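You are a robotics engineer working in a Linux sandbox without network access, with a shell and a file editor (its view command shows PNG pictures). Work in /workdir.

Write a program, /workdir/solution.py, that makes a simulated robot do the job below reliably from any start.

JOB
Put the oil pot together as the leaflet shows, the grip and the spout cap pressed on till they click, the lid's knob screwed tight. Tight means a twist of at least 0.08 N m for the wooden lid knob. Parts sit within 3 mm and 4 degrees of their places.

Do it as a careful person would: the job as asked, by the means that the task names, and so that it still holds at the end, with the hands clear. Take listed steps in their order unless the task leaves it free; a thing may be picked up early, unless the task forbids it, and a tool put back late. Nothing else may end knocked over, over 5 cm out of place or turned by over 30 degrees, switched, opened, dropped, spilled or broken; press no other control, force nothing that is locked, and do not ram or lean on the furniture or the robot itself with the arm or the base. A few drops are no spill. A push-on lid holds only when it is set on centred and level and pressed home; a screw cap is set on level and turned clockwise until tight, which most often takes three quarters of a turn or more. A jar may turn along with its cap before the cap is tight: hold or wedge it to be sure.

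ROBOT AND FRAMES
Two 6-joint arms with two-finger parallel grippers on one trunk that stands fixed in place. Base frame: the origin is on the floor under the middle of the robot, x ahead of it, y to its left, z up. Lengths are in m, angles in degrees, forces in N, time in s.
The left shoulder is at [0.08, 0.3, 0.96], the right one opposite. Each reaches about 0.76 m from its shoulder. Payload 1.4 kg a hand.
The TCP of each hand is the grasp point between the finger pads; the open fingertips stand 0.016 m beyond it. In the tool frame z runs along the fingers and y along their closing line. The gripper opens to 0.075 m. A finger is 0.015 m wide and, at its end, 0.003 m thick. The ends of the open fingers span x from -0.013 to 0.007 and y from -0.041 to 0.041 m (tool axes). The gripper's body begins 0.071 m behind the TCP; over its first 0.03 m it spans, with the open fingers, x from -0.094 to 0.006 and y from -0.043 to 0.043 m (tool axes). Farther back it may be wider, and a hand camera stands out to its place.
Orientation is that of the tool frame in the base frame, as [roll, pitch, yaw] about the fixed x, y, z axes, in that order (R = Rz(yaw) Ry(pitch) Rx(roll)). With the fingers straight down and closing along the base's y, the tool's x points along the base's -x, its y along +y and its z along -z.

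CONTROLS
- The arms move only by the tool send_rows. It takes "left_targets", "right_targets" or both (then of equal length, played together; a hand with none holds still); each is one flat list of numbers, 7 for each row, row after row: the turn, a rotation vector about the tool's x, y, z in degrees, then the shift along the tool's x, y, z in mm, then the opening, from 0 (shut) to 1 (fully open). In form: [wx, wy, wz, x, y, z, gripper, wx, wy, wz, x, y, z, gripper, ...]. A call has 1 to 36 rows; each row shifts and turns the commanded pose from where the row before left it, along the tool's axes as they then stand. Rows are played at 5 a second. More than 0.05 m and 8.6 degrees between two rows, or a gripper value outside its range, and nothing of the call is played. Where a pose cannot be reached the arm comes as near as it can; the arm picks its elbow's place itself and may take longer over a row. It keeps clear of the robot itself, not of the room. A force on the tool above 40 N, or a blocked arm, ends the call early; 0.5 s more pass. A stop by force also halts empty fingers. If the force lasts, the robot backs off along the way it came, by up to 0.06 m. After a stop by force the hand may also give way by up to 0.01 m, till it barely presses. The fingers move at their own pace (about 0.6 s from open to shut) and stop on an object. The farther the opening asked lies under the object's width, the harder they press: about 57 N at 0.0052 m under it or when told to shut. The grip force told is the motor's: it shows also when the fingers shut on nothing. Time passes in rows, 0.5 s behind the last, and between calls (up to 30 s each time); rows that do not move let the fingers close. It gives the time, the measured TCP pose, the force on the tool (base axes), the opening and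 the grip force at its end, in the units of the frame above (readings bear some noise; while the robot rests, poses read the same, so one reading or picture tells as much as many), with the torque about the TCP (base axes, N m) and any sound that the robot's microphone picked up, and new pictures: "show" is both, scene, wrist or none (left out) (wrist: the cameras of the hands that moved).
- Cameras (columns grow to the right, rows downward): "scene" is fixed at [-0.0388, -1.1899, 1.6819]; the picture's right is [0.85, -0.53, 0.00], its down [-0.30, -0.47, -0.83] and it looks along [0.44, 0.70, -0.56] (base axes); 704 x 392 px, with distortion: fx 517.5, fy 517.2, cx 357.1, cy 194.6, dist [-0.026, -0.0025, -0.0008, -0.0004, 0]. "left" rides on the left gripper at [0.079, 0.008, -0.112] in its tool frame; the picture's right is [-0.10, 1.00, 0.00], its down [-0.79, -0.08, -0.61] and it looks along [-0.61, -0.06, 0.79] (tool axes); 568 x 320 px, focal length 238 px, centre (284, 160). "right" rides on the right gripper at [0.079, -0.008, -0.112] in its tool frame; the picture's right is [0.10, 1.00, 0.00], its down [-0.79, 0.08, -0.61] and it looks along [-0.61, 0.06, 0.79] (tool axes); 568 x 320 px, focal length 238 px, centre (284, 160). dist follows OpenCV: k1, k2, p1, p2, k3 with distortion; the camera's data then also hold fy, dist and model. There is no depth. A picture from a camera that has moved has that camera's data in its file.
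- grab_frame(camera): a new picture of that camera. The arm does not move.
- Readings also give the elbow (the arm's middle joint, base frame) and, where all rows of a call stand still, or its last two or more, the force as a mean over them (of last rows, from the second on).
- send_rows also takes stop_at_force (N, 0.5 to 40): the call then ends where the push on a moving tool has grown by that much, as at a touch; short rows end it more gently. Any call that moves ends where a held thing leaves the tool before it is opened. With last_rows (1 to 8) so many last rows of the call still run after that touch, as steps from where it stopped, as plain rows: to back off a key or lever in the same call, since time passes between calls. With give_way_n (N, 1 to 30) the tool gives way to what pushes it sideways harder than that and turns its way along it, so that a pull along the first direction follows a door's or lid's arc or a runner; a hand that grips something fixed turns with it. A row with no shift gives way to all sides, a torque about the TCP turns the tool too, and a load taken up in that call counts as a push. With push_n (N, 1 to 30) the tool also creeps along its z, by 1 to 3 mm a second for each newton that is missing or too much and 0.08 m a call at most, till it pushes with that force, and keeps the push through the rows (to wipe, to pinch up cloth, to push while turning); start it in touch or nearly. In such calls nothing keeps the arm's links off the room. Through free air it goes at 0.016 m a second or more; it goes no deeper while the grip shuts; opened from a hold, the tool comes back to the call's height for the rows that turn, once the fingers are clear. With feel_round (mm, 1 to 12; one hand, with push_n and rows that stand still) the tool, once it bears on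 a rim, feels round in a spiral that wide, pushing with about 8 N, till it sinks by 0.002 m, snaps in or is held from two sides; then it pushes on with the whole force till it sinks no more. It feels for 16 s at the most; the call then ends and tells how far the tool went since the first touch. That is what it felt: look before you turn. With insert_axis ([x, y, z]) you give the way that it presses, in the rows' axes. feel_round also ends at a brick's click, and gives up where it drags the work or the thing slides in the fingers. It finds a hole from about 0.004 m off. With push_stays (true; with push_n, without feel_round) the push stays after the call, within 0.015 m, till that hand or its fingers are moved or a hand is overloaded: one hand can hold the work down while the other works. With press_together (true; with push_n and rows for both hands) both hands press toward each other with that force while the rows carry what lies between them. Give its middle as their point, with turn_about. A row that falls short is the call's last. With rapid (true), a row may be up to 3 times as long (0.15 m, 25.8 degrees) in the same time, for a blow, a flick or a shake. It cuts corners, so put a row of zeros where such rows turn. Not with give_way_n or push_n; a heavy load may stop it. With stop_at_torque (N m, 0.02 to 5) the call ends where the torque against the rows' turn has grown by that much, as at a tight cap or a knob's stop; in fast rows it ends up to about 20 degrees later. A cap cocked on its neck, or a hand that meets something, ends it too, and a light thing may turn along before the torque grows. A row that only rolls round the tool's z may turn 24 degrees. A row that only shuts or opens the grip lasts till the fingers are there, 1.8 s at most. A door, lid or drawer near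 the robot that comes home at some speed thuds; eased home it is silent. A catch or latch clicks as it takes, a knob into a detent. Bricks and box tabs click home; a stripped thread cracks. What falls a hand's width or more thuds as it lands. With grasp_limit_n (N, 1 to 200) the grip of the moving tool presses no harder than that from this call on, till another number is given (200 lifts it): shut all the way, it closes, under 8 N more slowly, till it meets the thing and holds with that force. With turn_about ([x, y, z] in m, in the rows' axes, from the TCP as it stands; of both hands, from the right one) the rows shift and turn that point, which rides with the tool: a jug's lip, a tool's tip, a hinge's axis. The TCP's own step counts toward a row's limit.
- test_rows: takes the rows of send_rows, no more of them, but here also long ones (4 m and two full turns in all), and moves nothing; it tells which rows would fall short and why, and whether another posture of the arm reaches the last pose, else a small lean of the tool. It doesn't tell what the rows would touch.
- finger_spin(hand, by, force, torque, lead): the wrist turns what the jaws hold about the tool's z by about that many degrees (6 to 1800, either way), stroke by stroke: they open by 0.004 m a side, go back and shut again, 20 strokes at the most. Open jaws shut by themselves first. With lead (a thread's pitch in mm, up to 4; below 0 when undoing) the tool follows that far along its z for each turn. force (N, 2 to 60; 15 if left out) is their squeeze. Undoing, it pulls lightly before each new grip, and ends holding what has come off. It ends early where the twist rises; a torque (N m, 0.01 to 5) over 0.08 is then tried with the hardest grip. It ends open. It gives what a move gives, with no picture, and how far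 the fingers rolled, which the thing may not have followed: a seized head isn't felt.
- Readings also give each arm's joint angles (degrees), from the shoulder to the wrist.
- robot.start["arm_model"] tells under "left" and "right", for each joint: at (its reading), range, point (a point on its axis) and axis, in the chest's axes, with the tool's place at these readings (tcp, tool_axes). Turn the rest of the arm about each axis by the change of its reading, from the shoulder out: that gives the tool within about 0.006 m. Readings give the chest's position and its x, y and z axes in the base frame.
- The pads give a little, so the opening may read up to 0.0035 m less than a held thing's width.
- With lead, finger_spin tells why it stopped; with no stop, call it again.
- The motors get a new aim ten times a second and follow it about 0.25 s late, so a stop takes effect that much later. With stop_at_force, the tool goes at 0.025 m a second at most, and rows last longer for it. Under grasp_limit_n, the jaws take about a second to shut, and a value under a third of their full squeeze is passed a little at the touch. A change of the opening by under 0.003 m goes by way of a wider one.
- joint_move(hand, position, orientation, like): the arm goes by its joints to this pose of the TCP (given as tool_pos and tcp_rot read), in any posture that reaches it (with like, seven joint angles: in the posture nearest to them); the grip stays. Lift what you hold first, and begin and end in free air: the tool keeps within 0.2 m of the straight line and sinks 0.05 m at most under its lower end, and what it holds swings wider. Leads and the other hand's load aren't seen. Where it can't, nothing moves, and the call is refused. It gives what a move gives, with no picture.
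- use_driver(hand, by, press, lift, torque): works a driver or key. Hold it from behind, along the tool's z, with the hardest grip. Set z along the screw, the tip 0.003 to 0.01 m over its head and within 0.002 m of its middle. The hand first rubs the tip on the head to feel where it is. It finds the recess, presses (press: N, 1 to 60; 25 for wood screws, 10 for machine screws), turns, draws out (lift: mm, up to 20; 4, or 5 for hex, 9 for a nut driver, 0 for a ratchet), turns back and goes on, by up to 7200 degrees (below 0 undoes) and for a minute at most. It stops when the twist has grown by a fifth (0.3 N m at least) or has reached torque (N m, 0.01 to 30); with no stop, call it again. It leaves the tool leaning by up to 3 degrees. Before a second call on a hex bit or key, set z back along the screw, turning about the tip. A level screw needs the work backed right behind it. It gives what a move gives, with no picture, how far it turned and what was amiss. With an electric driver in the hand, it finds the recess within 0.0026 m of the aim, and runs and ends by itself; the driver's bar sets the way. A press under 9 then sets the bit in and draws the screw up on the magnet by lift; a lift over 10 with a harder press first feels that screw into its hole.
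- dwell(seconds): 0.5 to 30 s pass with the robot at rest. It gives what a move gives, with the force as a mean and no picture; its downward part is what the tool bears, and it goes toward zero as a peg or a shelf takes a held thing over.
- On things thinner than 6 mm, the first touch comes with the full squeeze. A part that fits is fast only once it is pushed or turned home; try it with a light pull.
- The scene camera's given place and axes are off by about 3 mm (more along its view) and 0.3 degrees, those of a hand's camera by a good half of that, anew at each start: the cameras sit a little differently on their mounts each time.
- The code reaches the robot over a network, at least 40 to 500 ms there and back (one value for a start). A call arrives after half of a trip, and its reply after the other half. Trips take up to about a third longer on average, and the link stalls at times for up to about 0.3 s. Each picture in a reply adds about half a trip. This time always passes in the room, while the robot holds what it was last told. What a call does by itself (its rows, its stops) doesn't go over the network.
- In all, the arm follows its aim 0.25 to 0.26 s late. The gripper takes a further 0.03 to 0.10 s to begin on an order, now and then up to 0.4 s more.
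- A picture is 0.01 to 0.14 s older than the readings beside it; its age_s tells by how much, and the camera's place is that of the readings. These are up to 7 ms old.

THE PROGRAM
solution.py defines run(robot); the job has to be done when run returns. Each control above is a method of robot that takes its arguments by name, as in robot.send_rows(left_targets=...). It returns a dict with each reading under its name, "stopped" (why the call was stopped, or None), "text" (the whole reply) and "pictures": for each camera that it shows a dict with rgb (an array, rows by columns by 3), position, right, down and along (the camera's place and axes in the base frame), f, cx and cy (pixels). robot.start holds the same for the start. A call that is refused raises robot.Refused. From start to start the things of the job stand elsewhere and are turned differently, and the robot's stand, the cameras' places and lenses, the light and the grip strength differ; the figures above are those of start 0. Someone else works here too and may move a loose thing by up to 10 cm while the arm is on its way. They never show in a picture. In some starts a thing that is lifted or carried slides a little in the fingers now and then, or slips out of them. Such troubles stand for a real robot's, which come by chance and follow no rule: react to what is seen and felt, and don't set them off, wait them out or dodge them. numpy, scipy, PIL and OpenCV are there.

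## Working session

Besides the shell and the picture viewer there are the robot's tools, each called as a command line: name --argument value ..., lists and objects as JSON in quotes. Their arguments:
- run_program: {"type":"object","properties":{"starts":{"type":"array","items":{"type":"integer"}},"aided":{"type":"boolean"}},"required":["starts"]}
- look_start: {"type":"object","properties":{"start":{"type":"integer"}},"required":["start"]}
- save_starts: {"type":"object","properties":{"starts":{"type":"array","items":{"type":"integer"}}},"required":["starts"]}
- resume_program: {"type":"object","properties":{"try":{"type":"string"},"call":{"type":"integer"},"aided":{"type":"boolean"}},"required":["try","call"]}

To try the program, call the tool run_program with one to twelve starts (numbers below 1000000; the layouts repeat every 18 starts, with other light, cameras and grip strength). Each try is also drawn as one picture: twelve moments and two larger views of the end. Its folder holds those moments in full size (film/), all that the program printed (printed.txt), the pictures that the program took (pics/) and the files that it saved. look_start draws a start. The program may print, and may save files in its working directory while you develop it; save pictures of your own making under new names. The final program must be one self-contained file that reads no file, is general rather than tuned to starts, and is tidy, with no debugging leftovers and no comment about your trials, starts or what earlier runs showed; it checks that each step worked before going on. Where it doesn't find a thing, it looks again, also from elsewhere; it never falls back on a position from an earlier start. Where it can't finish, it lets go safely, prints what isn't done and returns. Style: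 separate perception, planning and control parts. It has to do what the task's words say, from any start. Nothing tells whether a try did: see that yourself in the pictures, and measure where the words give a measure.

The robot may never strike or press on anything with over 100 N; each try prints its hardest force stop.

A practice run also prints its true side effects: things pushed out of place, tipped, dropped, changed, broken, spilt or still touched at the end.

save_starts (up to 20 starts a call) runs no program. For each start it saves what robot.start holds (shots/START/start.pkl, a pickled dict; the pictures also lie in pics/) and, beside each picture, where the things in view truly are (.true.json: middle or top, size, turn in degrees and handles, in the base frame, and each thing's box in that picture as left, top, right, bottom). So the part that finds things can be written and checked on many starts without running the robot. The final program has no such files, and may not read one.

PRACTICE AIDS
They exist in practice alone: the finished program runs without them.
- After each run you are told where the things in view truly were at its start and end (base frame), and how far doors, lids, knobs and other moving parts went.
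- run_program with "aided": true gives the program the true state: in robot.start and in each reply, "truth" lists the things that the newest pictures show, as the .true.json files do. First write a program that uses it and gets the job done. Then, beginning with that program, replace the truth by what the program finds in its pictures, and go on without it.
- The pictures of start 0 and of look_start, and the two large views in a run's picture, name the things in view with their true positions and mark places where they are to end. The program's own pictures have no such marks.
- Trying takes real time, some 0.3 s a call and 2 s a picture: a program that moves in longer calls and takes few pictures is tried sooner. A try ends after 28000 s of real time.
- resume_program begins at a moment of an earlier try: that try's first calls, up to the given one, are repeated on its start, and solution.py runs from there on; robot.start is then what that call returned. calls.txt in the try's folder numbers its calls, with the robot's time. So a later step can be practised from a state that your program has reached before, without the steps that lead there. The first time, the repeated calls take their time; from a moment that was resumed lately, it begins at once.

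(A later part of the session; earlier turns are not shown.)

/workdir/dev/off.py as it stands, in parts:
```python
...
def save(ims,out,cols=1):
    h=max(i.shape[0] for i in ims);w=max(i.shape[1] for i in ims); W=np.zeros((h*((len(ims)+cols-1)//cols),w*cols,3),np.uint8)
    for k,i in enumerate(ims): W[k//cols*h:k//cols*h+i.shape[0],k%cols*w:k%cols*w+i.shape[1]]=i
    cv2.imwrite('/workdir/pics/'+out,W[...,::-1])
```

```bash
cd /workdir && cat dev/seekpics.py; ls dev; ls runs/044_start10/pics | sed -n 70,110p | tr '\n' ' '; awk -F'[ []' '$2>=494 && $2<=530' runs/044_start10/trace.txt | cut -c1-260 | head -20
```

```text
import pickle,sys,numpy as np
from PIL import Image, ImageDraw
rows=[]
for a in sys.argv[1:]:
    s,n,k=a.split(':'); log=pickle.load(open(f'runs/{s}/spy.pkl','rb'))[0]
    ims=[]
    for r in log:
        if r['n']>int(n):
            for c,p in (r.get('pictures') or {}).items():
                if c!='scene' and (not ims or r['n']-ims[-1][0]>1): ims.append((r['n'],c,p['rgb']))
    rows.append((s,ims[:int(k)]))
allims=[(s,)+i for s,ims in rows for i in ims]
W=Image.new('RGB',(568*3,320*((len(allims)+2)//3)))
for i,(s,n,c,rgb) in enumerate(allims):
    im=Image.fromarray(np.asarray(rgb,np.uint8)).rotate(180); ImageDraw.Draw(im).text((3,3),f'{s} {n} {c}',fill=(255,255,0)); W.paste(im,(568*(i%3),320*(i//3)))
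W.save('/tmp/m.png')
all.sh
ba0.py
base0.py
boxfit.py
calls.py
clean.py
drop.py
dry.py
e1.py
e2.py
e3.py
e4.py
edit.py
em.py
exp.py
fin.sh
fit0.py
flip.py
fr.py
geo.py
geolib.py
held.py
jba.pkl
jba.py
kin.py
lie.py
lies
light.py
lm.py
meas.py
off.py
ov.py
par.json
patch.py
patch017.py
patch_old.py
per.py
pot.py
replay.py
resume.txt
s5.py
sb.sh
scr.sh
seat.py
seekpics.py
short.py
spy.py
spy_old.py
stiff.py
stiff2.npy
stiff2.py
strokes.py
sur.py
t1.py
t2.py
t3.py
t4.py
t5.py
t6.py
t7.py
t8.py
t9.py
torq.py
turn.py
turns
upto2.py
x1.py
x2.py
x3.py
x4.py
zoom.py
150_right.png 152_left.json 152_left.png 157_right.json 157_right.png 158_left.json 158_left.png 178_right.json 178_right.png 179_left.json 179_left.png 182_left.json 182_left.png 184_left.json 184_left.png 194_left.json 194_left.png 196_left.json 196_left.png 199_right.json 199_right.png 206_left.json 206_left.png 207_right.json 207_right.png 231_left.json 231_left.png 234_right.json 234_right.png 238_left.json 238_left.png 239_right.json 239_right.png 265_left.json 265_left.png 267_right.json 267_right.png 270_left.json 270_left.png 272_left.json 272_left.png [494 878s 1090r]   settle right [-0.2  0.4  0.8  0.  -0.2  0. ]
[495 879s 1092r] look 97 right cup+.96/26/.0/.0/1 stra?.49/354/1.0/1.0/-1 grip?.00/0/.0/.0/-1
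[496 880s 1094r] look 98 left pot?.36/17/.9/.3/-1 cup+.94/83/.9/.6/2 cart+.95/18/.8/.1/0 stra+.74/178/1.0/.8/1 knob+1.00/37/1.0/1.0/1
[503 887s 1102r]   settle right [-0.1 -0.4  0.2  0.   0.2  0. ]
[503 887s 1102r] lined strainer err[-7.3  3.7  1.6] tilt 0.1/1 yaw -1.9 pot err[0.6 0.3 0.1] tilt 0.1/0 yaw -2.9 ['right', 'left']
[509 892s 1111r]   sink 9.2 0.8,-0.4,23.4 L0 F2 | -0.0,-0.6,16.2 L-1 F-2 | 1.0,0.0,14.4 L3 F2 | 0.6,-0.2,10.2 L5 F2 | 1.1,0.5,10.6 L10 F4 | 2.2,0.8,9.2 L14 F4
[511 895s 1114r] SETBACK <run_path>.Setback: the strainer does not go in
[512 896s 1115r]   backoff left [ 471.    69.3 1049.9]
[512 896s 1115r]   backoff right [644.9 -57.5 945.7]
[512 896s 1115r] CHECKPOINT rec
[512 896s 1117r] SETBACK <run_path>.Setback: the strainer cannot be put down as it is held
[512 896s 1117r]   backoff left [ 471.    69.3 1049.9]
[512 896s 1117r]   backoff right [644.9 -57.5 945.7]
[512 896s 1117r] CHECKPOINT rec
[512 896s 1119r] SETBACK <run_path>.Setback: the strainer cannot be put down as it is held
[512 896s 1119r]   backoff left [ 471.    69.3 1049.9]
[512 896s 1119r]   backoff right [644.9 -57.5 945.7]
[512 896s 1119r] CHECKPOINT rec
[512 896s 1121r] SETBACK <run_path>.Setback: the strainer cannot be put down as it is held
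[512 896s 1121r]   backoff left [ 471.    69.3 1049.9]
```

```bash
cd /workdir && cat src/d_filter.py
```

```text
# ======================================================================================
# Perception: where the hands, the cameras and the parts truly are
# ======================================================================================

Reading = namedtuple("Reading", "pose joints opening force slack")


def read_hand(reply, hand):
    axes = Rotation.from_euler("xyz", reply[hand + "_tcp_rot"], degrees=True).as_matrix()
    return Reading(frame(reply[hand + "_tool_pos"], axes), np.radians(reply[hand + "_joint angles"])[Chain.JOINTS],
                   reply[hand + "_gripper_width"], np.array(reply.get(hand + "_mean force", reply[hand + "_force"])),
                   np.zeros(6))


def spread(level, height, tilt, yaw):
    """Standard deviations of a pose, from mm and degrees."""
    return np.array([level * MM, level * MM, height * MM, tilt * DEG, tilt * DEG, yaw * DEG])


class Estimate:
    """A Kalman filter over the arms' joint errors, the cameras' mounts and the poses of the parts.

    A part's pose is kept relative to its carrier: the room (None), a hand or another part.
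    """

    PLAY = np.array([0.06, 0.05, 0.07, 0.09, 0.09, 0.09]) * DEG
    BACKLASH = np.array([0.07, 0.0, 0.0, 0.0, 0.025, 0.025]) * DEG

    def __init__(self, chains):
        self.chains = chains
        blocks = {"scene": spread(3, 6, 0.35, 0.35)}
        for hand in HANDS:
            blocks[hand, "foot"] = spread(4.5, 3, 0.35, 0.2)
            blocks[hand, "offset"] = np.array([0.4, 0.5, 0.7, 2.5, 2.0, 3.0]) * DEG
            blocks[hand, "sag"] = np.full(3, 0.8 * DEG)
            blocks[hand, "play"] = self.PLAY
            blocks[hand] = spread(2, 2.5, 0.25, 0.25)
        blocks.update({name: spread(1, 1, 1, 1) for name in SHAPES})
        ends = np.cumsum([len(block) for block in blocks.values()])
        self.at = {key: slice(end - len(block), end) for (key, block), end in zip(blocks.items(), ends)}
        self.mean = np.zeros(ends[-1])
        root = np.diag(np.concatenate(list(blocks.values())))
        for hand in HANDS:
            foot, wrist = self.at[hand, "foot"].start, self.at[hand, "offset"].start + 3
            root[foot, wrist] = 0.22 * root[wrist, wrist]  # the readings err more in angle than in place
            self.mean[foot + 4] = -0.9 * DEG
            self.mean[self.at[hand, "sag"]] = np.array([1.5, 0.4, 1.3]) * DEG
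        self.covariance = root @ root.T
        self.readings, self.local, self.carrier = {}, {}, {}

    def note(self, reply):
        """Takes up new readings; the play of the joints is forgotten as they move."""
        readings = {hand: read_hand(reply, hand) for hand in HANDS}
        for hand, before in self.readings.items():
            moved = readings[hand].joints - before.joints
            readings[hand].slack[:] = np.clip(before.slack - moved, -self.BACKLASH, self.BACKLASH)
            kept = np.exp(-0.02 - np.abs(moved).max() / (8 * DEG))
            self.fade((hand, "play"), kept, self.PLAY * np.sqrt(1 - kept ** 2))
        self.readings = readings

    def fade(self, key, kept, deviation):
        at = self.at[key]
        self.mean[at] *= kept
        self.covariance[at] *= np.reshape(kept, (-1, 1))
        self.covariance[:, at] *= kept
        self.covariance[at, at] += np.diag(deviation ** 2) if deviation.ndim == 1 else deviation @ deviation.T

    def place(self, name, carrier, local, deviation):
        """Starts the part's pose afresh."""
        self.carrier[name], self.local[name] = carrier, local
        self.fade(name, 0.0, deviation)

    def loosen(self, name, deviation):
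        self.fade(name, 1.0, deviation)

    def relax(self, name, local, kept, deviation):
        """Keeps only these shares of how the part's pose differs from the given one."""
        self.local[name] = local @ step_to_pose(pose_to_step(inverse(local) @ self.local[name]) * kept)
        self.fade(name, kept, deviation)

    def turn(self, name, angle):
        """Turns the part about its own axis."""
        spin = upright((0, 0, 0), angle)
        self.local[name] = self.local[name] @ spin
        change = np.eye(len(self.mean))
        change[self.at[name], self.at[name]] = adjoint(inverse(spin))
        self.covariance = change @ self.covariance @ change.T

    def forget(self, name):
        self.local.pop(name, None)
        self.carrier.pop(name, None)

    def correction(self, hand, joints, slack=0.0):
        """What turns the hand's read pose into the true one, and its twists by the filter's state."""
        chain = self.chains[hand]
        offset, play, sag = (self.at[hand, key] for key in ("offset", "play", "sag"))
        read, by_joint, _ = chain.forward(joints)
        levers = (skew(read[:3, 3]) @ by_joint[3:] - by_joint[:3])[2, 1:4]
        errors = self.mean[offset] + self.mean[play] + slack
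        errors[1:4] += self.mean[sag] * levers
        true, by_joint, _ = chain.forward(joints + errors)
        foot, twists = self.adjusted((hand, "foot"), frame(chain.base), np.zeros((6, len(self.mean))))
        twists[:, offset] = twists[:, play] = by_joint
        twists[:, sag] = by_joint[:, 1:4] * levers
        return foot @ frame(-chain.base) @ true @ inverse(read), twists

    def joints_for(self, hand, pose):
        """About the joint angles that are read when the hand truly has this pose."""
        chain = self.chains[hand]
        foot = frame(chain.base) @ step_to_pose(self.mean[self.at[hand, "foot"]]) @ frame(-chain.base)
        joints = chain.solve(inverse(foot) @ pose) - self.mean[self.at[hand, "offset"]]
        reach = length((pose[:3, 3] - chain.base)[:2])
        joints[1:3] += self.mean[self.at[hand, "sag"]][:2] * [-reach, -0.7 * reach]
        return joints

    def aim_for(self, hand, pose):
        """The pose that is read when the hand truly has this one."""
        return inverse(self.correction(hand, self.joints_for(hand, pose))[0]) @ pose

    def locate(self, name, readings=None):
        """Pose of a hand or part (None: the room) in the base frame, and its twists by the state."""
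        if name is None:
            return np.eye(4), np.zeros((6, len(self.mean)))
        if name in HANDS:
            reading = (readings or self.readings)[name]
            change, twists = self.correction(name, reading.joints, reading.slack)
            return change @ reading.pose, twists
        pose, twists = self.locate(self.carrier[name], readings)
        return self.adjusted(name, pose @ self.local[name], twists)

    def locate_camera(self, view):
        if view.camera not in HANDS:
            return self.adjusted(view.camera, view.told_pose, self.locate(None)[1])
        pose, twists = self.locate(view.camera, view.readings)
        return self.adjusted(view.camera, pose @ inverse(view.readings[view.camera].pose) @ view.told_pose, twists)

    def adjusted(self, key, pose, twists):
        pose = pose @ step_to_pose(self.mean[self.at[key]])
        twists[:, self.at[key]] = adjoint(pose)
        return pose, twists

    @staticmethod
    def relative(viewer, thing):
        return inverse(viewer[0]) @ thing[0], adjoint(inverse(thing[0])) @ (thing[1] - viewer[1])

    def in_view(self, view, name):
        return self.relative(self.locate_camera(view), self.locate(name, view.readings))

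    def pose(self, name):
        return self.locate(name)[0]

    def fuse(self, view, name, fit, gate):
        """Takes up a fit, unless it is more surprising (chi square) than the gate. Tells whether it did."""
        floor = np.diag(spread(1, 1, 0, 0) * length(fit.pose[:3, 3]) * 0.8 + spread(0, 0, 0.15, 0.1)) ** 2
        damping = np.linalg.inv(np.eye(6) + fit.information @ floor)
        information, gradient = damping @ fit.information, damping @ fit.gradient
        before = self.mean
        for _ in range(3):
            pose, twists = self.in_view(view, name)
            residual = gradient - information @ (pose_to_step(inverse(fit.pose) @ pose) + twists @ (before - self.mean))
            shared = self.covariance @ twists.T
            gain = np.linalg.inv(np.eye(6) + information @ twists @ shared)
            pull = gain @ residual
            self.mean = before + shared @ pull
        self.surprise = pull @ twists @ shared @ pull
        if self.surprise > gate:
            self.mean = before
            return False
        self.covariance = self.covariance - shared @ gain @ information @ shared.T
        self.covariance = (self.covariance + self.covariance.T) / 2
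        for part in self.local:
            self.local[part] = self.local[part] @ step_to_pose(self.mean[self.at[part]])
            self.mean[self.at[part]] = 0
        return True
```

```bash
cd /workdir && python dev/seekpics.py 044_start10:416:6 && python -c "
from PIL import Image; Image.open('/tmp/m.png').save('/tmp/m1.png')"; sed -n 1,200p src/e_scene.py
```

```text
# Tilts (degrees) at which parts rest other than upright: tipped over the board's edge, leaning, lying or upturned.
TILTS = {"lid": (9,), "cartridge": (13, 90), "grip": (90,), "cap": (90, 180), "knob": (64, 90, 180), "cup": (22, 60),
         "strainer": (180,)}
SQUAT = ("cap", "knob")  # these look much alike however they lie


def resting(name, tilt, heading):
    """The part's pose, over the point under its middle, when it rests leaning toward the heading."""
    axes = rotation(UP * heading) @ rotation([0, tilt, 0])
    middle = axes[:2, 2] * SHAPES[name].height / 2
    return frame(-np.r_[middle, (SHAPES[name].skin() @ axes[2]).min()], axes)


def resting_ways(name, steepest=180):
    tilts = [tilt for tilt in (0, *TILTS.get(name, ())) if tilt <= steepest]
    return [resting(name, tilt * DEG, heading * DEG) for tilt in tilts
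            for heading in range(0, 360, 360 if tilt % 180 == 0 else 60 if tilt < 20 else 15 if name == "grip" else 30)]


def lodging_ways(name):
    """Poses, in its carrier's axes, in which a part that fell onto its seat may have lodged: level or cocked."""
    seat, half = SEATS[name], UP * SHAPES[name].height / 2
    ways = [frame(seat.foot + UP * share * seat.depth) for share in (0, 0.2, 0.4)]
    for tilt, heading in itertools.product(np.radians([20, 40]), np.radians(range(0, 360, 30))):
        axes = rotation(rotation(UP * heading)[:, 1] * tilt)
        ways.append(frame(seat.foot + UP * SHAPES[name].radius * np.sin(tilt) + half - axes @ half, axes))
    return ways


class Scene(Estimate):
    """Finds the board and the parts in pictures, and keeps track of them."""

    GATE = 70
    TILE = 0.07

    def __init__(self, chains):
        super().__init__(chains)
        self.board = None
        self.views = []
        self.unsure = {}  # parts whose turn or lie is open, each with the first picture that may settle it
        self.doubts = {}  # how many pictures in a row did not show each part
        self.dropped = {}  # where parts left the fingers
        self.decoys = []  # parts, each with a place where something else was taken for it
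        self.mishaps = {hand: [] for hand in HANDS}  # the postures in which something went wrong

    def shape(self, name):
        """The part's shape, without its handle or tab for as long as their direction is unknown."""
        return SHAPES[name].body if name in self.unsure else SHAPES[name]

    def middle(self, name):
        return apply(self.pose(name), UP * SHAPES[name].height / 2)

    def root(self, name):
        """The hand that carries the part, or the part at the bottom of its stack."""
        return name if self.carrier.get(name) is None else self.root(self.carrier[name])

    def stack(self, name):
        """The part and all that has been put on it."""
        return [name] + [part for rider, carrier in self.carrier.items() if carrier == name for part in self.stack(rider)]

    def neighbours(self, name):
        """The parts that stand on the worktop near the part, itself included."""
        return [part for part in self.local
                if self.carrier[part] is None and length(self.middle(part) - self.middle(name)) < SHAPES[part].extent + 0.07]

    def held_by(self, hand):
        return next((name for name, carrier in self.carrier.items() if carrier == hand), None)

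    def whole(self, name):
        """The shape of the part's stack."""
        riders = self.stack(name)[1:]
        return SHAPES[name].carrying([(SHAPES[part], foot_on_pot(part) - foot_on_pot(name)) for part in riders])

    def add_view(self, camera, picture):
        last_cast = next((view.cast for view in reversed(self.views) if view.camera == camera), 0.0)
        self.views.append(View(camera, picture, self.readings, last_cast))
        return self.views[-1]

    def setting(self, view):
        """The arms and the backdrop, each with its pose in the camera."""
        pieces = []
        for hand, reading in view.readings.items():
            tool, joints = self.locate(hand, view.readings)[0], self.chains[hand].forward(reading.joints)[2]
            pieces += [apply(tool, piece) for piece in hand_pieces(reading.opening) + [CAMERA + cube(0.022)]]
            pieces += [np.vstack([a + cube(0.03), b + cube(0.03)]) for a, b in zip(joints[:4], joints[1:])]
        room = inverse(self.locate_camera(view)[0])
        return [(Hull(pieces), room), (Backdrop(self.board), room)]

    def around(self, view, name, setting):
        """All that may hide the part or show behind it."""
        return setting + [(self.shape(part), self.in_view(view, part)[0]) for part in self.local if part != name]

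    def apart(self, view, name, setting):
        """The same without the part's own stack."""
        return setting + [(self.shape(part), self.in_view(view, part)[0]) for part in self.local
                          if part not in self.stack(name)]

    def find_board(self):
        """Takes the board's lowest and highest x and y from the green in all pictures."""
        cell, first = 0.005, np.array([0.15, -0.9])
        green = np.zeros((130, 360), np.uint8)
        for view in self.views:
            camera = inverse(self.locate_camera(view)[0])
            cells = np.moveaxis(np.indices(green.shape), 0, -1) * cell + first
            pixels = view.project(apply(camera, np.dstack([cells, np.full(green.shape, BOARD_TOP)])))
            colours = view.colours(pixels)
            green |= view.shows(pixels) & is_green(colours) & (hue(colours) < -0.17)
        green = cv2.morphologyEx(green, cv2.MORPH_OPEN, np.ones((7, 7), np.uint8))
        _, labels, sizes, _ = cv2.connectedComponentsWithStats(green)
        cells = np.argwhere((labels > 0) & (sizes[labels, cv2.CC_STAT_AREA] > 300))
        if len(cells):
            self.board = np.array([cells.min(0), cells.max(0)]) * cell + first

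    def over_board(self, point, margin=0.0):
        return bool(np.all((point[:2] > self.board[0] + margin) & (point[:2] < self.board[1] - margin)))

    def floor(self, point):
        """The point of the worktop under this one; along the board's edge, halfway down to the counter."""
        on_board = (self.over_board(point, 0.015) + self.over_board(point, -0.005)) / 2
        return np.r_[point[:2], COUNTER_TOP + on_board * (BOARD_TOP - COUNTER_TOP)]

    def worktop(self, name):
        """The lowest and highest x and y at which the part may rest."""
        return self.board + [[-0.035, -0.12], [0.05 - SHAPES[name].radius, 0.14]]

    def set_down(self, name, pose, level=20.0):
        """Starts the pose of a part that rests on the worktop afresh."""
        if tilt_of(pose) > 30 * DEG:
            deviation = spread(level, 3, 2, 12)
        elif tilt_of(pose) < DEG and self.over_board(pose[:3, 3], 0.03 if name == "lid" else 0.015):
            deviation = spread(level, 0.2, 0.1, 3)
        else:
            deviation = spread(level, 4, 6, 3)
        self.place(name, None, pose, adjoint(frame(axes=pose[:3, :3].T)) * deviation)

    def slacken(self, name, scale=1.0):
        """Allows for the held part having slid between the pads or, if it is held off its middle, swung there."""
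        in_tool = np.r_[np.array([1.5, 0.3, 1.5]) * MM, np.array([0.4, 2.5 if name in LOOSE else 0.5, 0.4]) * DEG]
        self.loosen(name, adjoint(inverse(self.local[name])) * in_tool * scale)

    def stir(self):
        """Allows for the loose parts on the pot having shifted within their play."""
        for name in LOOSE:
            if self.root(name) == "pot":
                play = spread(0.9, 0.25, 0.15, name == "strainer")
                self.relax(name, frame(SEATS[name].foot), [0.7, 0.7, 0, 0, 0, 1], play)
        if self.root("knob") == "pot":
            self.relax("knob", frame(SEATS["knob"].foot), [0, 0, 1, 0.5, 0.5, 1], spread(0.3, 0.4, 0.5, 0))

    def pick_up(self, name, hand, hold):
        self.place(name, hand, hold, spread(0.4, 0.4, 0.3, 0.3))
        self.slacken(name)
        for record in (self.dropped, self.unsure, self.doubts):
            record.pop(name, None)

    def leave_on_pot(self, name):
        """Takes a part that is let go to have settled in its seat."""
        yaw = yaw_of(inverse(self.pose(SEATS[name].carrier)) @ self.pose(name)) * (name == "strainer")
        self.stir()
        self.place(name, SEATS[name].carrier, upright(SEATS[name].foot, yaw), spread(1.5, 1.5, 1.5, name == "strainer"))
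        self.loosen("pot", spread(2, 0, 0, 1.5))

    def leave_on_board(self, name):
        """Takes a part that is let go to have settled on the board."""
        pose = self.pose(name)
        if tilt_of(pose) < 30 * DEG:
            self.set_down(name, upright(np.r_[pose[:2, 3], BOARD_TOP], yaw_of(pose)), 4)
        else:
            self.set_down(name, pose, 8)
            self.unsure[name], self.dropped[name] = len(self.views), pose

    def leave_shifted(self, name, handle_pose):
        """Takes a part to have slid along with its handle."""
        before = self.pose(HANDLES[name])
        shift, turn = (handle_pose - before)[:3, 3] * [1, 1, 0], yaw_of(handle_pose @ inverse(before))
        pose = shifted(turned(self.pose(name), before[:3, 3], turn), shift)
        self.local[name] = inverse(self.pose(self.carrier[name])) @ pose
        self.stir()
        self.loosen("pot", spread(1.5, 0, 0, 1.5))

    def lose(self, name):
        self.dropped[name] = self.pose(name)
        self.forget(name)

    def doubt(self, name):
        """Has the part looked at closely before it is handled again."""
        self.doubts[name] = 2
        if self.carrier[name] is None:
            self.unsure.setdefault(name, len(self.views))

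    def disbelieve(self, name):
        """Has a part that could not be made out sought afresh."""
        self.doubts[name] = 2
        if name not in self.carrier.values():
            self.decoys.append((name, self.pose(name)[:2, 3]))
            self.forget(name)
            self.unsure.pop(name, None)

    def fit(self, view, name, setting, farthest):
        """Fits the part to the picture near where it is believed to be."""
```

View /tmp/m1.png

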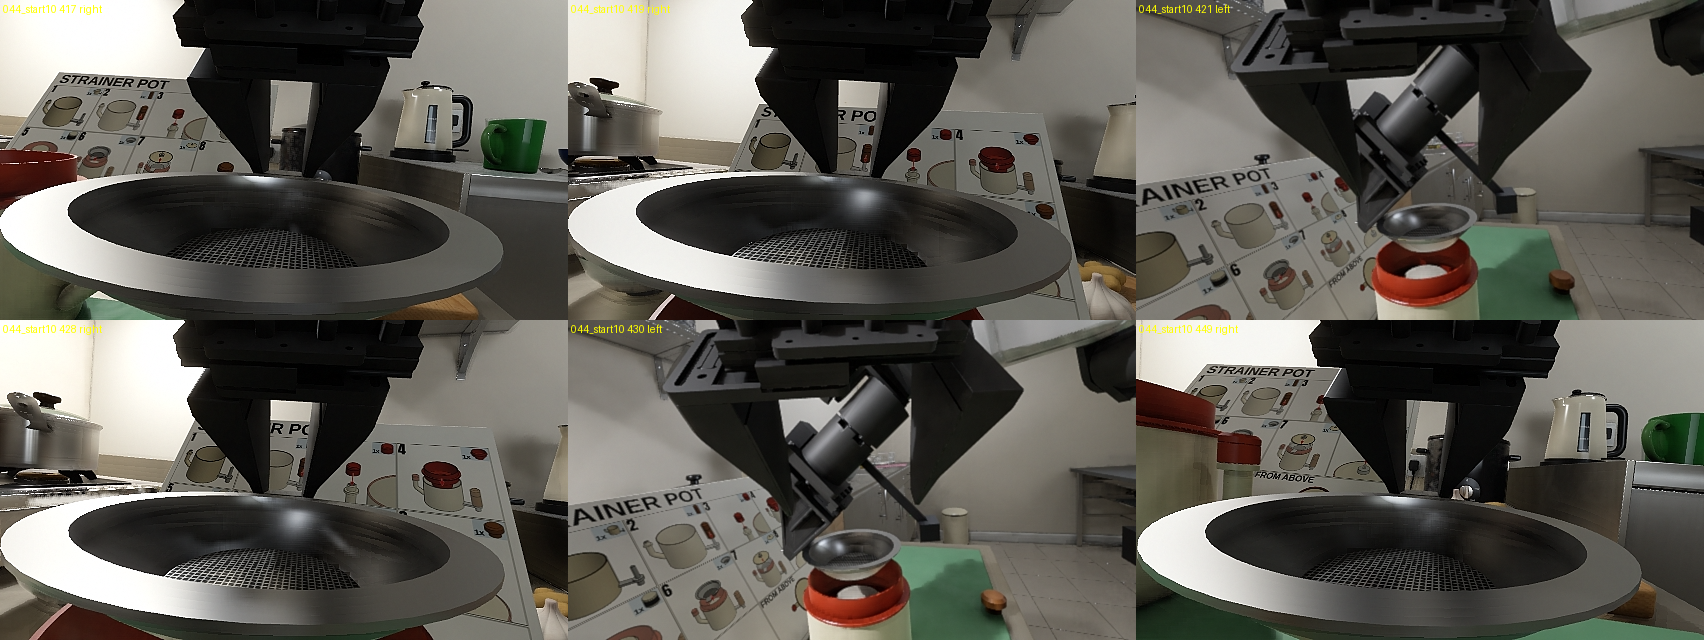

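```bash
cd /workdir && cat dev/replay.py; sed -n 200,275p src/e_scene.py
```

```text
# replay.py RUN [checkpoint call]: runs the present source against the recorded replies
import sys,pickle,glob,os
os.makedirs('/tmp/rp',exist_ok=True); os.chdir('/tmp/rp')
for f in sorted(glob.glob('/workdir/src/[a-z]_*.py'))+['/workdir/dev/spy.py']: exec(compile(open(f).read(),f,'exec'))
class Diverged(Exception): pass
class Mock:
    class Refused(Exception): pass
    def __init__(s,L,k): s.L=L; s.k=k; s.start=L[0]
    def __getattr__(s,name):
        def call(**kw):
            s.k+=1
            if s.k>=len(s.L) or s.L[s.k]['n']>STOP or s.L[s.k]['call']!=name or set(kw)!=set(s.L[s.k]['args']): raise Diverged(s.k)
            return s.L[s.k]
        return call
RUN=sys.argv[1]; L,_=pickle.load(open(f'/workdir/runs/{RUN}/spy.pkl','rb')); STOP=int(sys.argv[3]) if len(sys.argv)>3 else 1e9
n=int(sys.argv[2]) if len(sys.argv)>2 else 0
ck=pickle.load(open(f'/workdir/runs/{RUN}/ck_{n}.pkl','rb')) if n else L[0].get('ck')
TRACE[0]=sys.stdout
SPY.robot=Mock(L,next((i for i,r in enumerate(L) if r['n']==n),0)); SPY.see(L[0]); SPY.log.append(L[0])
if ck: SPY.start=ck['start']
job=Job(SPY); job.first=SPY.start; job.skip=0; job.step=-1; sc=job.scene
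if ck: restore(job,ck)
try: job.run()
except Diverged as e: print('diverged at',e)
pickle.dump((SPY.log,SPY.pics),open('spy.pkl','wb')); pickle.dump(OPS,open(f'ops_{RUN}.pkl','wb'))
        """Fits the part to the picture near where it is believed to be."""
        pose, twists = self.in_view(view, name)
        middle = apply(pose, UP * SHAPES[name].height / 2)
        if middle[2] < 0.04 or (view.camera in HANDS and length(middle) > 0.55):
            return None
        covariance = twists @ self.covariance @ twists.T
        doubt = np.sqrt(np.trace(covariance[:3, :3]) + np.trace(covariance[3:5, 3:5]) * SHAPES[name].extent ** 2)
        reach = int(np.clip(3 + 3 * doubt * view.focal[0] / middle[2], 4, farthest))
        covered = self.is_covered(name)
        return fit_shape(view, self.shape(name), pose, 4 * covariance + np.diag(spread(1, 1, 0.5, 0.5) ** 2),
                         self.around(view, name, setting), reach, sure=covered or self.carrier[name] in HANDS,
                         beyond=covered * (SHAPES[name].radius + 4 * MM))

    def confirm(self, view, name, setting, farthest=36):
        """True if the picture shows the part where it should be, False if it plainly does not, else None."""
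        fit = self.fit(view, name, setting, farthest)
        if fit is None:
            return None
        coloured, in_sight = colour_share(view, self.shape(name), fit.pose, self.around(view, name, setting))
        enough = fit.count >= (8 if self.carrier[name] in HANDS else 12)
        matches = fit.share > 0.5 and enough and (coloured > 0.6 or in_sight < 0.15)
        if matches and self.fuse(view, name, fit, self.GATE):
            return True
        plain = fit.sought >= 18 and in_sight > 0.35
        return False if plain and (matches or fit.share < 0.4 or coloured < 0.4) else None

    def sightings(self, view, name, setting, region, ways):
        """The likeliest resting poses of the part within the region (lowest and highest x and y), best first."""
        shape, camera, others = self.whole(name).body, setting[0][1], self.apart(view, name, setting)
        lattice = view.lattice(4)
        depth = cast_all(others, view.rays(lattice.reshape(-1, 2)))[0].reshape(lattice.shape[:2])

        def is_free(pixels):
            cell = np.clip(pixels, 0, view.size - 1).astype(int) // 4
            return view.shows(pixels) & (depth[cell[..., 1], cell[..., 0]] >= Backdrop.DEPTH)

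        found, decoys = [], [place for part, place in self.decoys if part == name]
        for x, y in itertools.product(*(np.arange(low + self.TILE / 2, high + self.TILE / 2, self.TILE)
                                        for low, high in region.T)):
            spot = np.array([x, y, BOARD_TOP])
            seen = apply(camera, spot)
            if seen[2] < 0.08 or np.abs(view.project(seen) / view.size - 0.5).max() > 0.75:
                continue
            if view.camera in HANDS and length(seen) > 0.6:
                continue
            count = int(self.TILE / max(1.7 * seen[2] / view.focal[0], 1.5 * MM)) + 1
            steps = ((np.arange(count) + 0.5) / count - 0.5) * self.TILE
            shifts = np.array(list(itertools.product(steps, steps, [0.0])))
            shifts = shifts[((spot + shifts)[:, :2] < region[1] + self.TILE / count).all(1)]
            for way in ways:
                scores = score_shifts(view, shape, camera @ shifted(way, spot), shifts @ camera[:3, :3].T, is_free)
                pose = shifted(way, spot + shifts[scores.argmax()])
                if scores.max() > 0.3 and all(length(pose[:2, 3] - place) > 0.025 for place in decoys):
                    found.append((scores.max(), pose))
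        checked = []
        for _, pose in sorted(found, key=lambda item: -item[0])[:6]:
            loose = adjoint(frame(axes=pose[:3, :3].T)) * spread(10, 3, 3, 8)
            fit = fit_shape(view, shape, camera @ pose, loose @ loose.T, others, 4)
            if fit is not None and fit.count >= 12:
                coloured, in_sight = colour_share(view, shape, fit.pose, others)
                if in_sight > 0.5 and not (name == "strainer" and self.is_lid(view, fit.pose, others)):
                    checked.append((fit.share * coloured - 0.05 * (tilt_of(pose) > DEG), pose))
        return sorted(checked, key=lambda item: -item[0])

    @staticmethod
    def is_lid(view, pose, others):
        """Whether a disc that was taken for the strainer has the lid's red rim."""
        fit = fit_shape(view, SHAPES["lid"], pose @ frame(UP * 15 * MM), np.diag(spread(5, 5, 5, 1) ** 2), others, 4)
        return fit is not None and fit.share > 0.45

    def search(self, view, name, region, steepest=15, least_score=0.55):
        """Looks for the part on the worktop, tilted by up to so many degrees. Tells whether it was found."""
        if view.camera not in HANDS and name in ("lid", "strainer", "cartridge"):
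            return False  # from afar, too many things are as colourless as these
        setting = self.setting(view)
        sightings = self.sightings(view, name, setting, region, resting_ways(name, steepest))
```

```bash
cd /workdir && grep -h "lined strainer" runs/0[2-4]*_start*/trace.txt /dev/null | wc -l; for f in runs/0[2-4]*_start*/trace.txt; do awk -v f=$f '/took strainer/{lean=$8} /lined strainer/{print f, "lean", lean, $0}' $f; done | sed 's/runs\///; s/\/trace.txt//; s/\[[0-9]* [0-9]*s [0-9]*r\]//; s/lined strainer//' | cut -c1-150 | grep -v "^042\|^038" | grep "err" | awk '$3>=35'
```

```text
70
022_start100 lean 50   err[-0.4 -0.1 -1.8] tilt 0.2/1 yaw 0.6 pot err[-1.1  0.8 -0.1] tilt 0.0/0 yaw 0.6 ['right', 'left']
022_start147 lean 45   err[-1.8  1.2 -1.4] tilt 0.4/0 yaw 0.5 pot err[-1.   1.   0.1] tilt 0.1/0 yaw 0.7 ['right', 'left']
022_start6 lean 46   err[-1.7  1.3 -1.1] tilt 0.1/0 yaw 0.6 pot err[-1.6  0.8  0. ] tilt 0.1/0 yaw -0.2 ['left', 'right']
027_start136 lean 50   err[1.5 2.5 0.6] tilt 0.2/1 yaw -0.3 pot err[-0.1  2.   0.1] tilt 0.1/0 yaw -0.2 ['right', 'left']
027_start150 lean 46   err[-0.9  8.8 -1.1] tilt 0.2/1 yaw -0.1 pot err[-0.5  9.   0.1] tilt 0.0/0 yaw -0.1 ['left', 'right']
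028_start148 lean 46   err[-0.1  0.1  4.3] tilt 0.2/4 yaw 0.4 pot err[-0.1  3.3  0.1] tilt 0.1/0 yaw 0.3 ['left', 'right']
030_start166 lean 41   err[1.3 0.8 0.3] tilt 0.3/0 yaw 0.0 pot err[ 1.1  0.3 -0.1] tilt 0.1/0 yaw -0.0 ['left', 'right']
030_start168 lean 45   err[-0.9  2.1  0.1] tilt 0.3/1 yaw -0.8 pot err[-1.   2.3  0.2] tilt 0.1/0 yaw -0.4 ['left', 'right']
030_start172 lean 50   err[-3.9  0.2 -0.2] tilt 0.4/2 yaw -2.2 pot err[-1.6 -3.   0.1] tilt 0.1/0 yaw 0.4 ['right', 'left']
032_start238 lean 40   err[ 1.3  3.9 -0.4] tilt 0.3/0 yaw -0.3 pot err[2.1 3.  0. ] tilt 0.2/0 yaw -0.2 ['left', 'right']
033_start10 lean 45   err[-0.1  2.3  0.8] tilt 0.1/1 yaw 0.0 pot err[0.4 1.5 0. ] tilt 0.1/0 yaw 0.1 ['right', 'left']
033_start100 lean 51   err[-0.4 -1.  -0.5] tilt 0.2/1 yaw 0.3 pot err[-0.1 -1.3 -0.2] tilt 0.1/0 yaw -0.7 ['right', 'left']
033_start238 lean 40   err[3.7 5.3 0. ] tilt 0.2/0 yaw 0.6 pot err[4.2 3.  0.2] tilt 0.1/0 yaw 0.6 ['right', 'left']
033_start4 lean 46   err[ 2.3  5.4 -0.4] tilt 0.1/1 yaw 0.6 pot err[1.5 4.1 0.1] tilt 0.1/0 yaw 0.5 ['left', 'right']
044_start10 lean 50   err[-1.5  2.4 -1.5] tilt 0.5/1 yaw -0.7 pot err[-0.7  1.1  0. ] tilt 0.1/0 yaw 0.1 ['right', 'left']
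044_start10 lean 50   err[-6.4  2.2  0.5] tilt 0.1/1 yaw -2.3 pot err[-1.4 -0.3  0.1] tilt 0.1/0 yaw -1.6 ['right', 'left']
044_start10 lean 50   err[-7.3  3.7  1.6] tilt 0.1/1 yaw -1.9 pot err[0.6 0.3 0.1] tilt 0.1/0 yaw -2.9 ['right', 'left']
044_start209 lean 36   err[-4.5 -1.5 -0.8] tilt 0.2/1 yaw -0.9 pot err[-2.9 -1.7 -0.1] tilt 0.1/0 yaw 0.4 ['right', 'left']
044_start238 lean 41   err[ 1.4  2.9 -0.4] tilt 0.5/0 yaw -0.3 pot err[ 1.7  3.2 -0.1] tilt 0.1/0 yaw -0.3 ['left', 'right']
```

```bash
cd /workdir && cat dev/ov.py; sed -n '/^def fit_shape/,/^def colour_share/p' src/c_vision.py; grep -n "^def \|^class " src/c_vision.py src/a_geometry.py
```

```text
exec(open('/workdir/dev/off.py').read())
def views(run):
    L,P=pickle.load(open(f'/workdir/runs/{run}/spy.pkl' if '/' not in run else run+'/spy.pkl','rb'))
    N={r['n']:r for r in L}; out={}
    for p in P:
        v=View(p['cam'],N[p['n']]['pictures'][p['cam']],None,0); h=Hull.__new__(Hull); h.planes,h.first=p['arms'][:2]
        out[p['i']]=(v,p['P'],(h,p['arms'][2]))
    return out
if __name__=='__main__':
    V=views(sys.argv[1]); ims=[]
    for a in sys.argv[2:]:
        i,*n=a.split(':'); v,P,arms=V[int(i)]; raw='raw' in n; n=[k for k in n if k!='raw']
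        S=3 if n else 1.4
        im=overlay(v,[(SHAPES[k],T) for k,T in P.items()],S,[arms]) if not raw else cv2.resize(v.rgb.astype(np.uint8),None,fx=S,fy=S,interpolation=cv2.INTER_CUBIC)
        if n:
            c=v.project(apply(P[n[0]],UP*SHAPES[n[0]].height/2))*S; x=int(np.clip(c[0]-320,0,im.shape[1]-640)); y=int(np.clip(c[1]-260,0,im.shape[0]-520)); im=im[y:y+520,x:x+640]
        im=np.ascontiguousarray(im[::-1,::-1] if v.camera!='scene' else im); cv2.putText(im,a,(5,20),0,0.7,(255,0,255),2); ims.append(im)
    save(ims,'ov.png',3 if ims[0].shape[1]<700 and len(ims)>4 else 2)
def fit_shape(view, shape, guess, covariance, others, reach, sure=False, beyond=0.0):
    """Fits the shape's pose in the camera to the picture, starting within reach (px) of the guess.

    Where the part is sure to be there, mere changes of shade will do if it shows few edges of colour.
    Only what lies beyond the given distance from the part's axis is fitted.
    """
    prior = np.zeros((7, 7))
    prior[:6, :6], prior[6, 6] = np.linalg.inv(covariance), 1 / 0.2 ** 2  # the last is the outline's bleed, px
    pose = guess
    for stage, widths in enumerate(((3.0, 2.5, 2.0, 1.5), (1.5, 1.1, 0.8), (0.8, 0.7, 0.7))):
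        edges = visible_edges(view, shape, pose, others, beyond)
        edges = select(edges, view.shows(edges.pixels))
        telling = is_telling(edges)
        telling |= sure and telling.sum() < 0.2 * len(telling)
        if telling.sum() < 8:
            return None
        offsets, strength = edge_candidates(view, shape, edges, reach + 3 if stage == 0 else 5)
        jacobian = np.c_[pose_jacobian(view, pose, edges), expected_steps(edges)[0]]
        to_guess = np.r_[pose_to_step(inverse(pose) @ guess), 0]
        expected = best_shift(edges, telling, strength[:, 6:-6], reach) if stage == 0 else np.zeros(len(telling))
        trust = np.where(edges.ring, 2.0, np.where(telling, 1.0, 0.5 * (stage > 0))) / 0.7 ** 2
        for width in widths:
            nearness = np.exp(-0.5 * ((offsets - expected[:, None]) / width) ** 2)
            liking = strength * nearness
            found = offsets[np.arange(len(offsets)), liking.argmax(1)]
            weighted = jacobian.T * liking.max(1) * trust / max(1.0, width ** 2)
            information, gradient = weighted @ jacobian, weighted @ found
            step = np.linalg.solve(information + prior, gradient + prior @ to_guess)
            expected = jacobian @ step
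        pose = pose @ step_to_pose(step[:6])
    met = telling & (liking.max(1) > 0.25)
    glare = is_glaring(view.colours(edges.pixels[:, None] + edges.normals[:, None] * [[-2], [2]])).any(1)
    sought = np.where(edges.ring & glare & ~met, 0.3, telling).sum()
    likeness = (nearness * (strength > 0.1)).max(1).sum() / (len(met) + 5)  # by all edges, even faint ones
    gradient = gradient - information[:, :6] @ step[:6]
    bleed = information[:6, 6] / (information[6, 6] + prior[6, 6])
    return Fit(pose, information[:6, :6] - np.outer(bleed, information[6, :6]), gradient[:6] - bleed * gradient[6],
               met.sum() / sought, met.sum(), sought, likeness)


def face_spots(shape, pose, others):
    """Points (camera's axes) spread over what the shape shows of itself, and their materials."""
    skin = apply(pose, shape.skin(12))
    flat = skin[:, :2] / np.maximum(skin[:, 2:], 0.02)
    shares = np.array(list(itertools.product(np.linspace(0.16, 0.84, 6), repeat=2)))
    rays = np.c_[flat.min(0) + shares * np.ptp(flat, axis=0), np.ones(len(shares))]
    depth, material = cast_all([(shape, pose)], rays)
    keep = depth < (cast_all(others, rays)[0] if others else np.inf)
    return rays[keep] * depth[keep, None], material[keep]


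def looks_like(materials, colours):
    """Whether the colours (spots by trials by 3) may be those of the spots' materials."""
    red, yellow = hue(colours), yellowness(colours)
    grey, bright = np.abs(red - 0.05) < 0.22, colours.mean(-1)
    pink = (red > 0.13) & (yellow < 0.3 * red) & (bright > 100)
    tests = np.stack([red < -0.17, (red > 0.4) & (red > 1.3 * yellow) | pink,
                      (red > 0.16) & (red < 0.8) & (yellow > 0.6 * red),
                      grey & (bright > 45), grey & (yellow < 0.28), grey & (bright < 85), red > -0.17])
    return tests[materials, np.arange(len(materials))]


def edge_evidence(view, shape, edges):
    """How strongly the picture speaks for these edges or, below 0, against them."""
    offsets, strength = edge_candidates(view, shape, edges, 2)
    strength = (strength * (1 - 0.1 * offsets ** 2)).max(1)
    inside = edges.pixels + edges.normals * np.where(edges.sides[:, :1] == ROOM, 2.5, -2.5)
    own = looks_like(edges.sides.min(1, initial=HOLE), view.colours(inside[:, None]))[:, 0]
    credible = own | (edges.sides != ROOM).all(1)  # the room is full of other things' edges
    return np.where(is_telling(edges), strength - 0.2, 0.6 * (strength * credible - 0.25)).sum()


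def colour_share(view, shape, pose, others):
src/c_vision.py:12:def hue(colours):
src/c_vision.py:16:def yellowness(colours):
src/c_vision.py:20:def lightness(colours):
src/c_vision.py:24:def is_green(colours):
src/c_vision.py:29:def is_glaring(colours):
src/c_vision.py:33:def colour_cast(rgb, otherwise):
src/c_vision.py:40:class View:
src/c_vision.py:89:def cast_all(placed, rays):
src/c_vision.py:96:def visible_edges(view, shape, pose, others, beyond=0.0):
src/c_vision.py:116:def select(edges, keep):
src/c_vision.py:120:def expected_steps(edges):
src/c_vision.py:128:def is_telling(edges):
src/c_vision.py:133:def edge_strength(edges, before, middle, after):
src/c_vision.py:149:def edge_candidates(view, shape, edges, reach):
src/c_vision.py:174:def pose_jacobian(view, pose, edges):
src/c_vision.py:182:def best_shift(edges, telling, strength, reach):
src/c_vision.py:192:def fit_shape(view, shape, guess, covariance, others, reach, sure=False, beyond=0.0):
src/c_vision.py:232:def face_spots(shape, pose, others):
src/c_vision.py:243:def looks_like(materials, colours):
src/c_vision.py:254:def edge_evidence(view, shape, edges):
src/c_vision.py:264:def colour_share(view, shape, pose, others):
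src/c_vision.py:275:def score_shifts(view, shape, pose, shifts, is_free):
src/a_geometry.py:40:def skew(v):
src/a_geometry.py:44:def rotation(vector):
src/a_geometry.py:48:def rotation_vector(matrix):
src/a_geometry.py:52:def frame(position=(0.0, 0.0, 0.0), axes=np.eye(3)):
src/a_geometry.py:58:def upright(position, yaw=0.0):
src/a_geometry.py:62:def inverse(pose):
src/a_geometry.py:66:def apply(pose, points):
src/a_geometry.py:70:def step_to_pose(step):
src/a_geometry.py:74:def pose_to_step(pose):
src/a_geometry.py:78:def adjoint(pose):
src/a_geometry.py:84:def shifted(pose, shift):
src/a_geometry.py:88:def raised(pose, height):
src/a_geometry.py:92:def turned(pose, centre, angle):
src/a_geometry.py:97:def yaw_of(pose):
src/a_geometry.py:101:def tilt_of(pose):
src/a_geometry.py:105:def wrapped(angle):
src/a_geometry.py:109:def length(vectors):
src/a_geometry.py:113:def other_hand(hand):
src/a_geometry.py:117:class Chain:
src/a_geometry.py:178:class Shape:
src/a_geometry.py:291:def profile(material, *corners, x=0):
```

```bash
cd /workdir && export OMP_NUM_THREADS=1 && python dev/ov.py 044_start10 77 84 87 88 97 98 2>&1 | tail -3; grep -n "def save" -A6 dev/off.py; ls -la ov.png /tmp/ov.png 2>/dev/null
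```

```text
22:def save(ims,out,cols=1):
23-    h=max(i.shape[0] for i in ims);w=max(i.shape[1] for i in ims); W=np.zeros((h*((len(ims)+cols-1)//cols),w*cols,3),np.uint8)
24-    for k,i in enumerate(ims): W[k//cols*h:k//cols*h+i.shape[0],k%cols*w:k%cols*w+i.shape[1]]=i
25-    cv2.imwrite('/workdir/pics/'+out,W[...,::-1])
```

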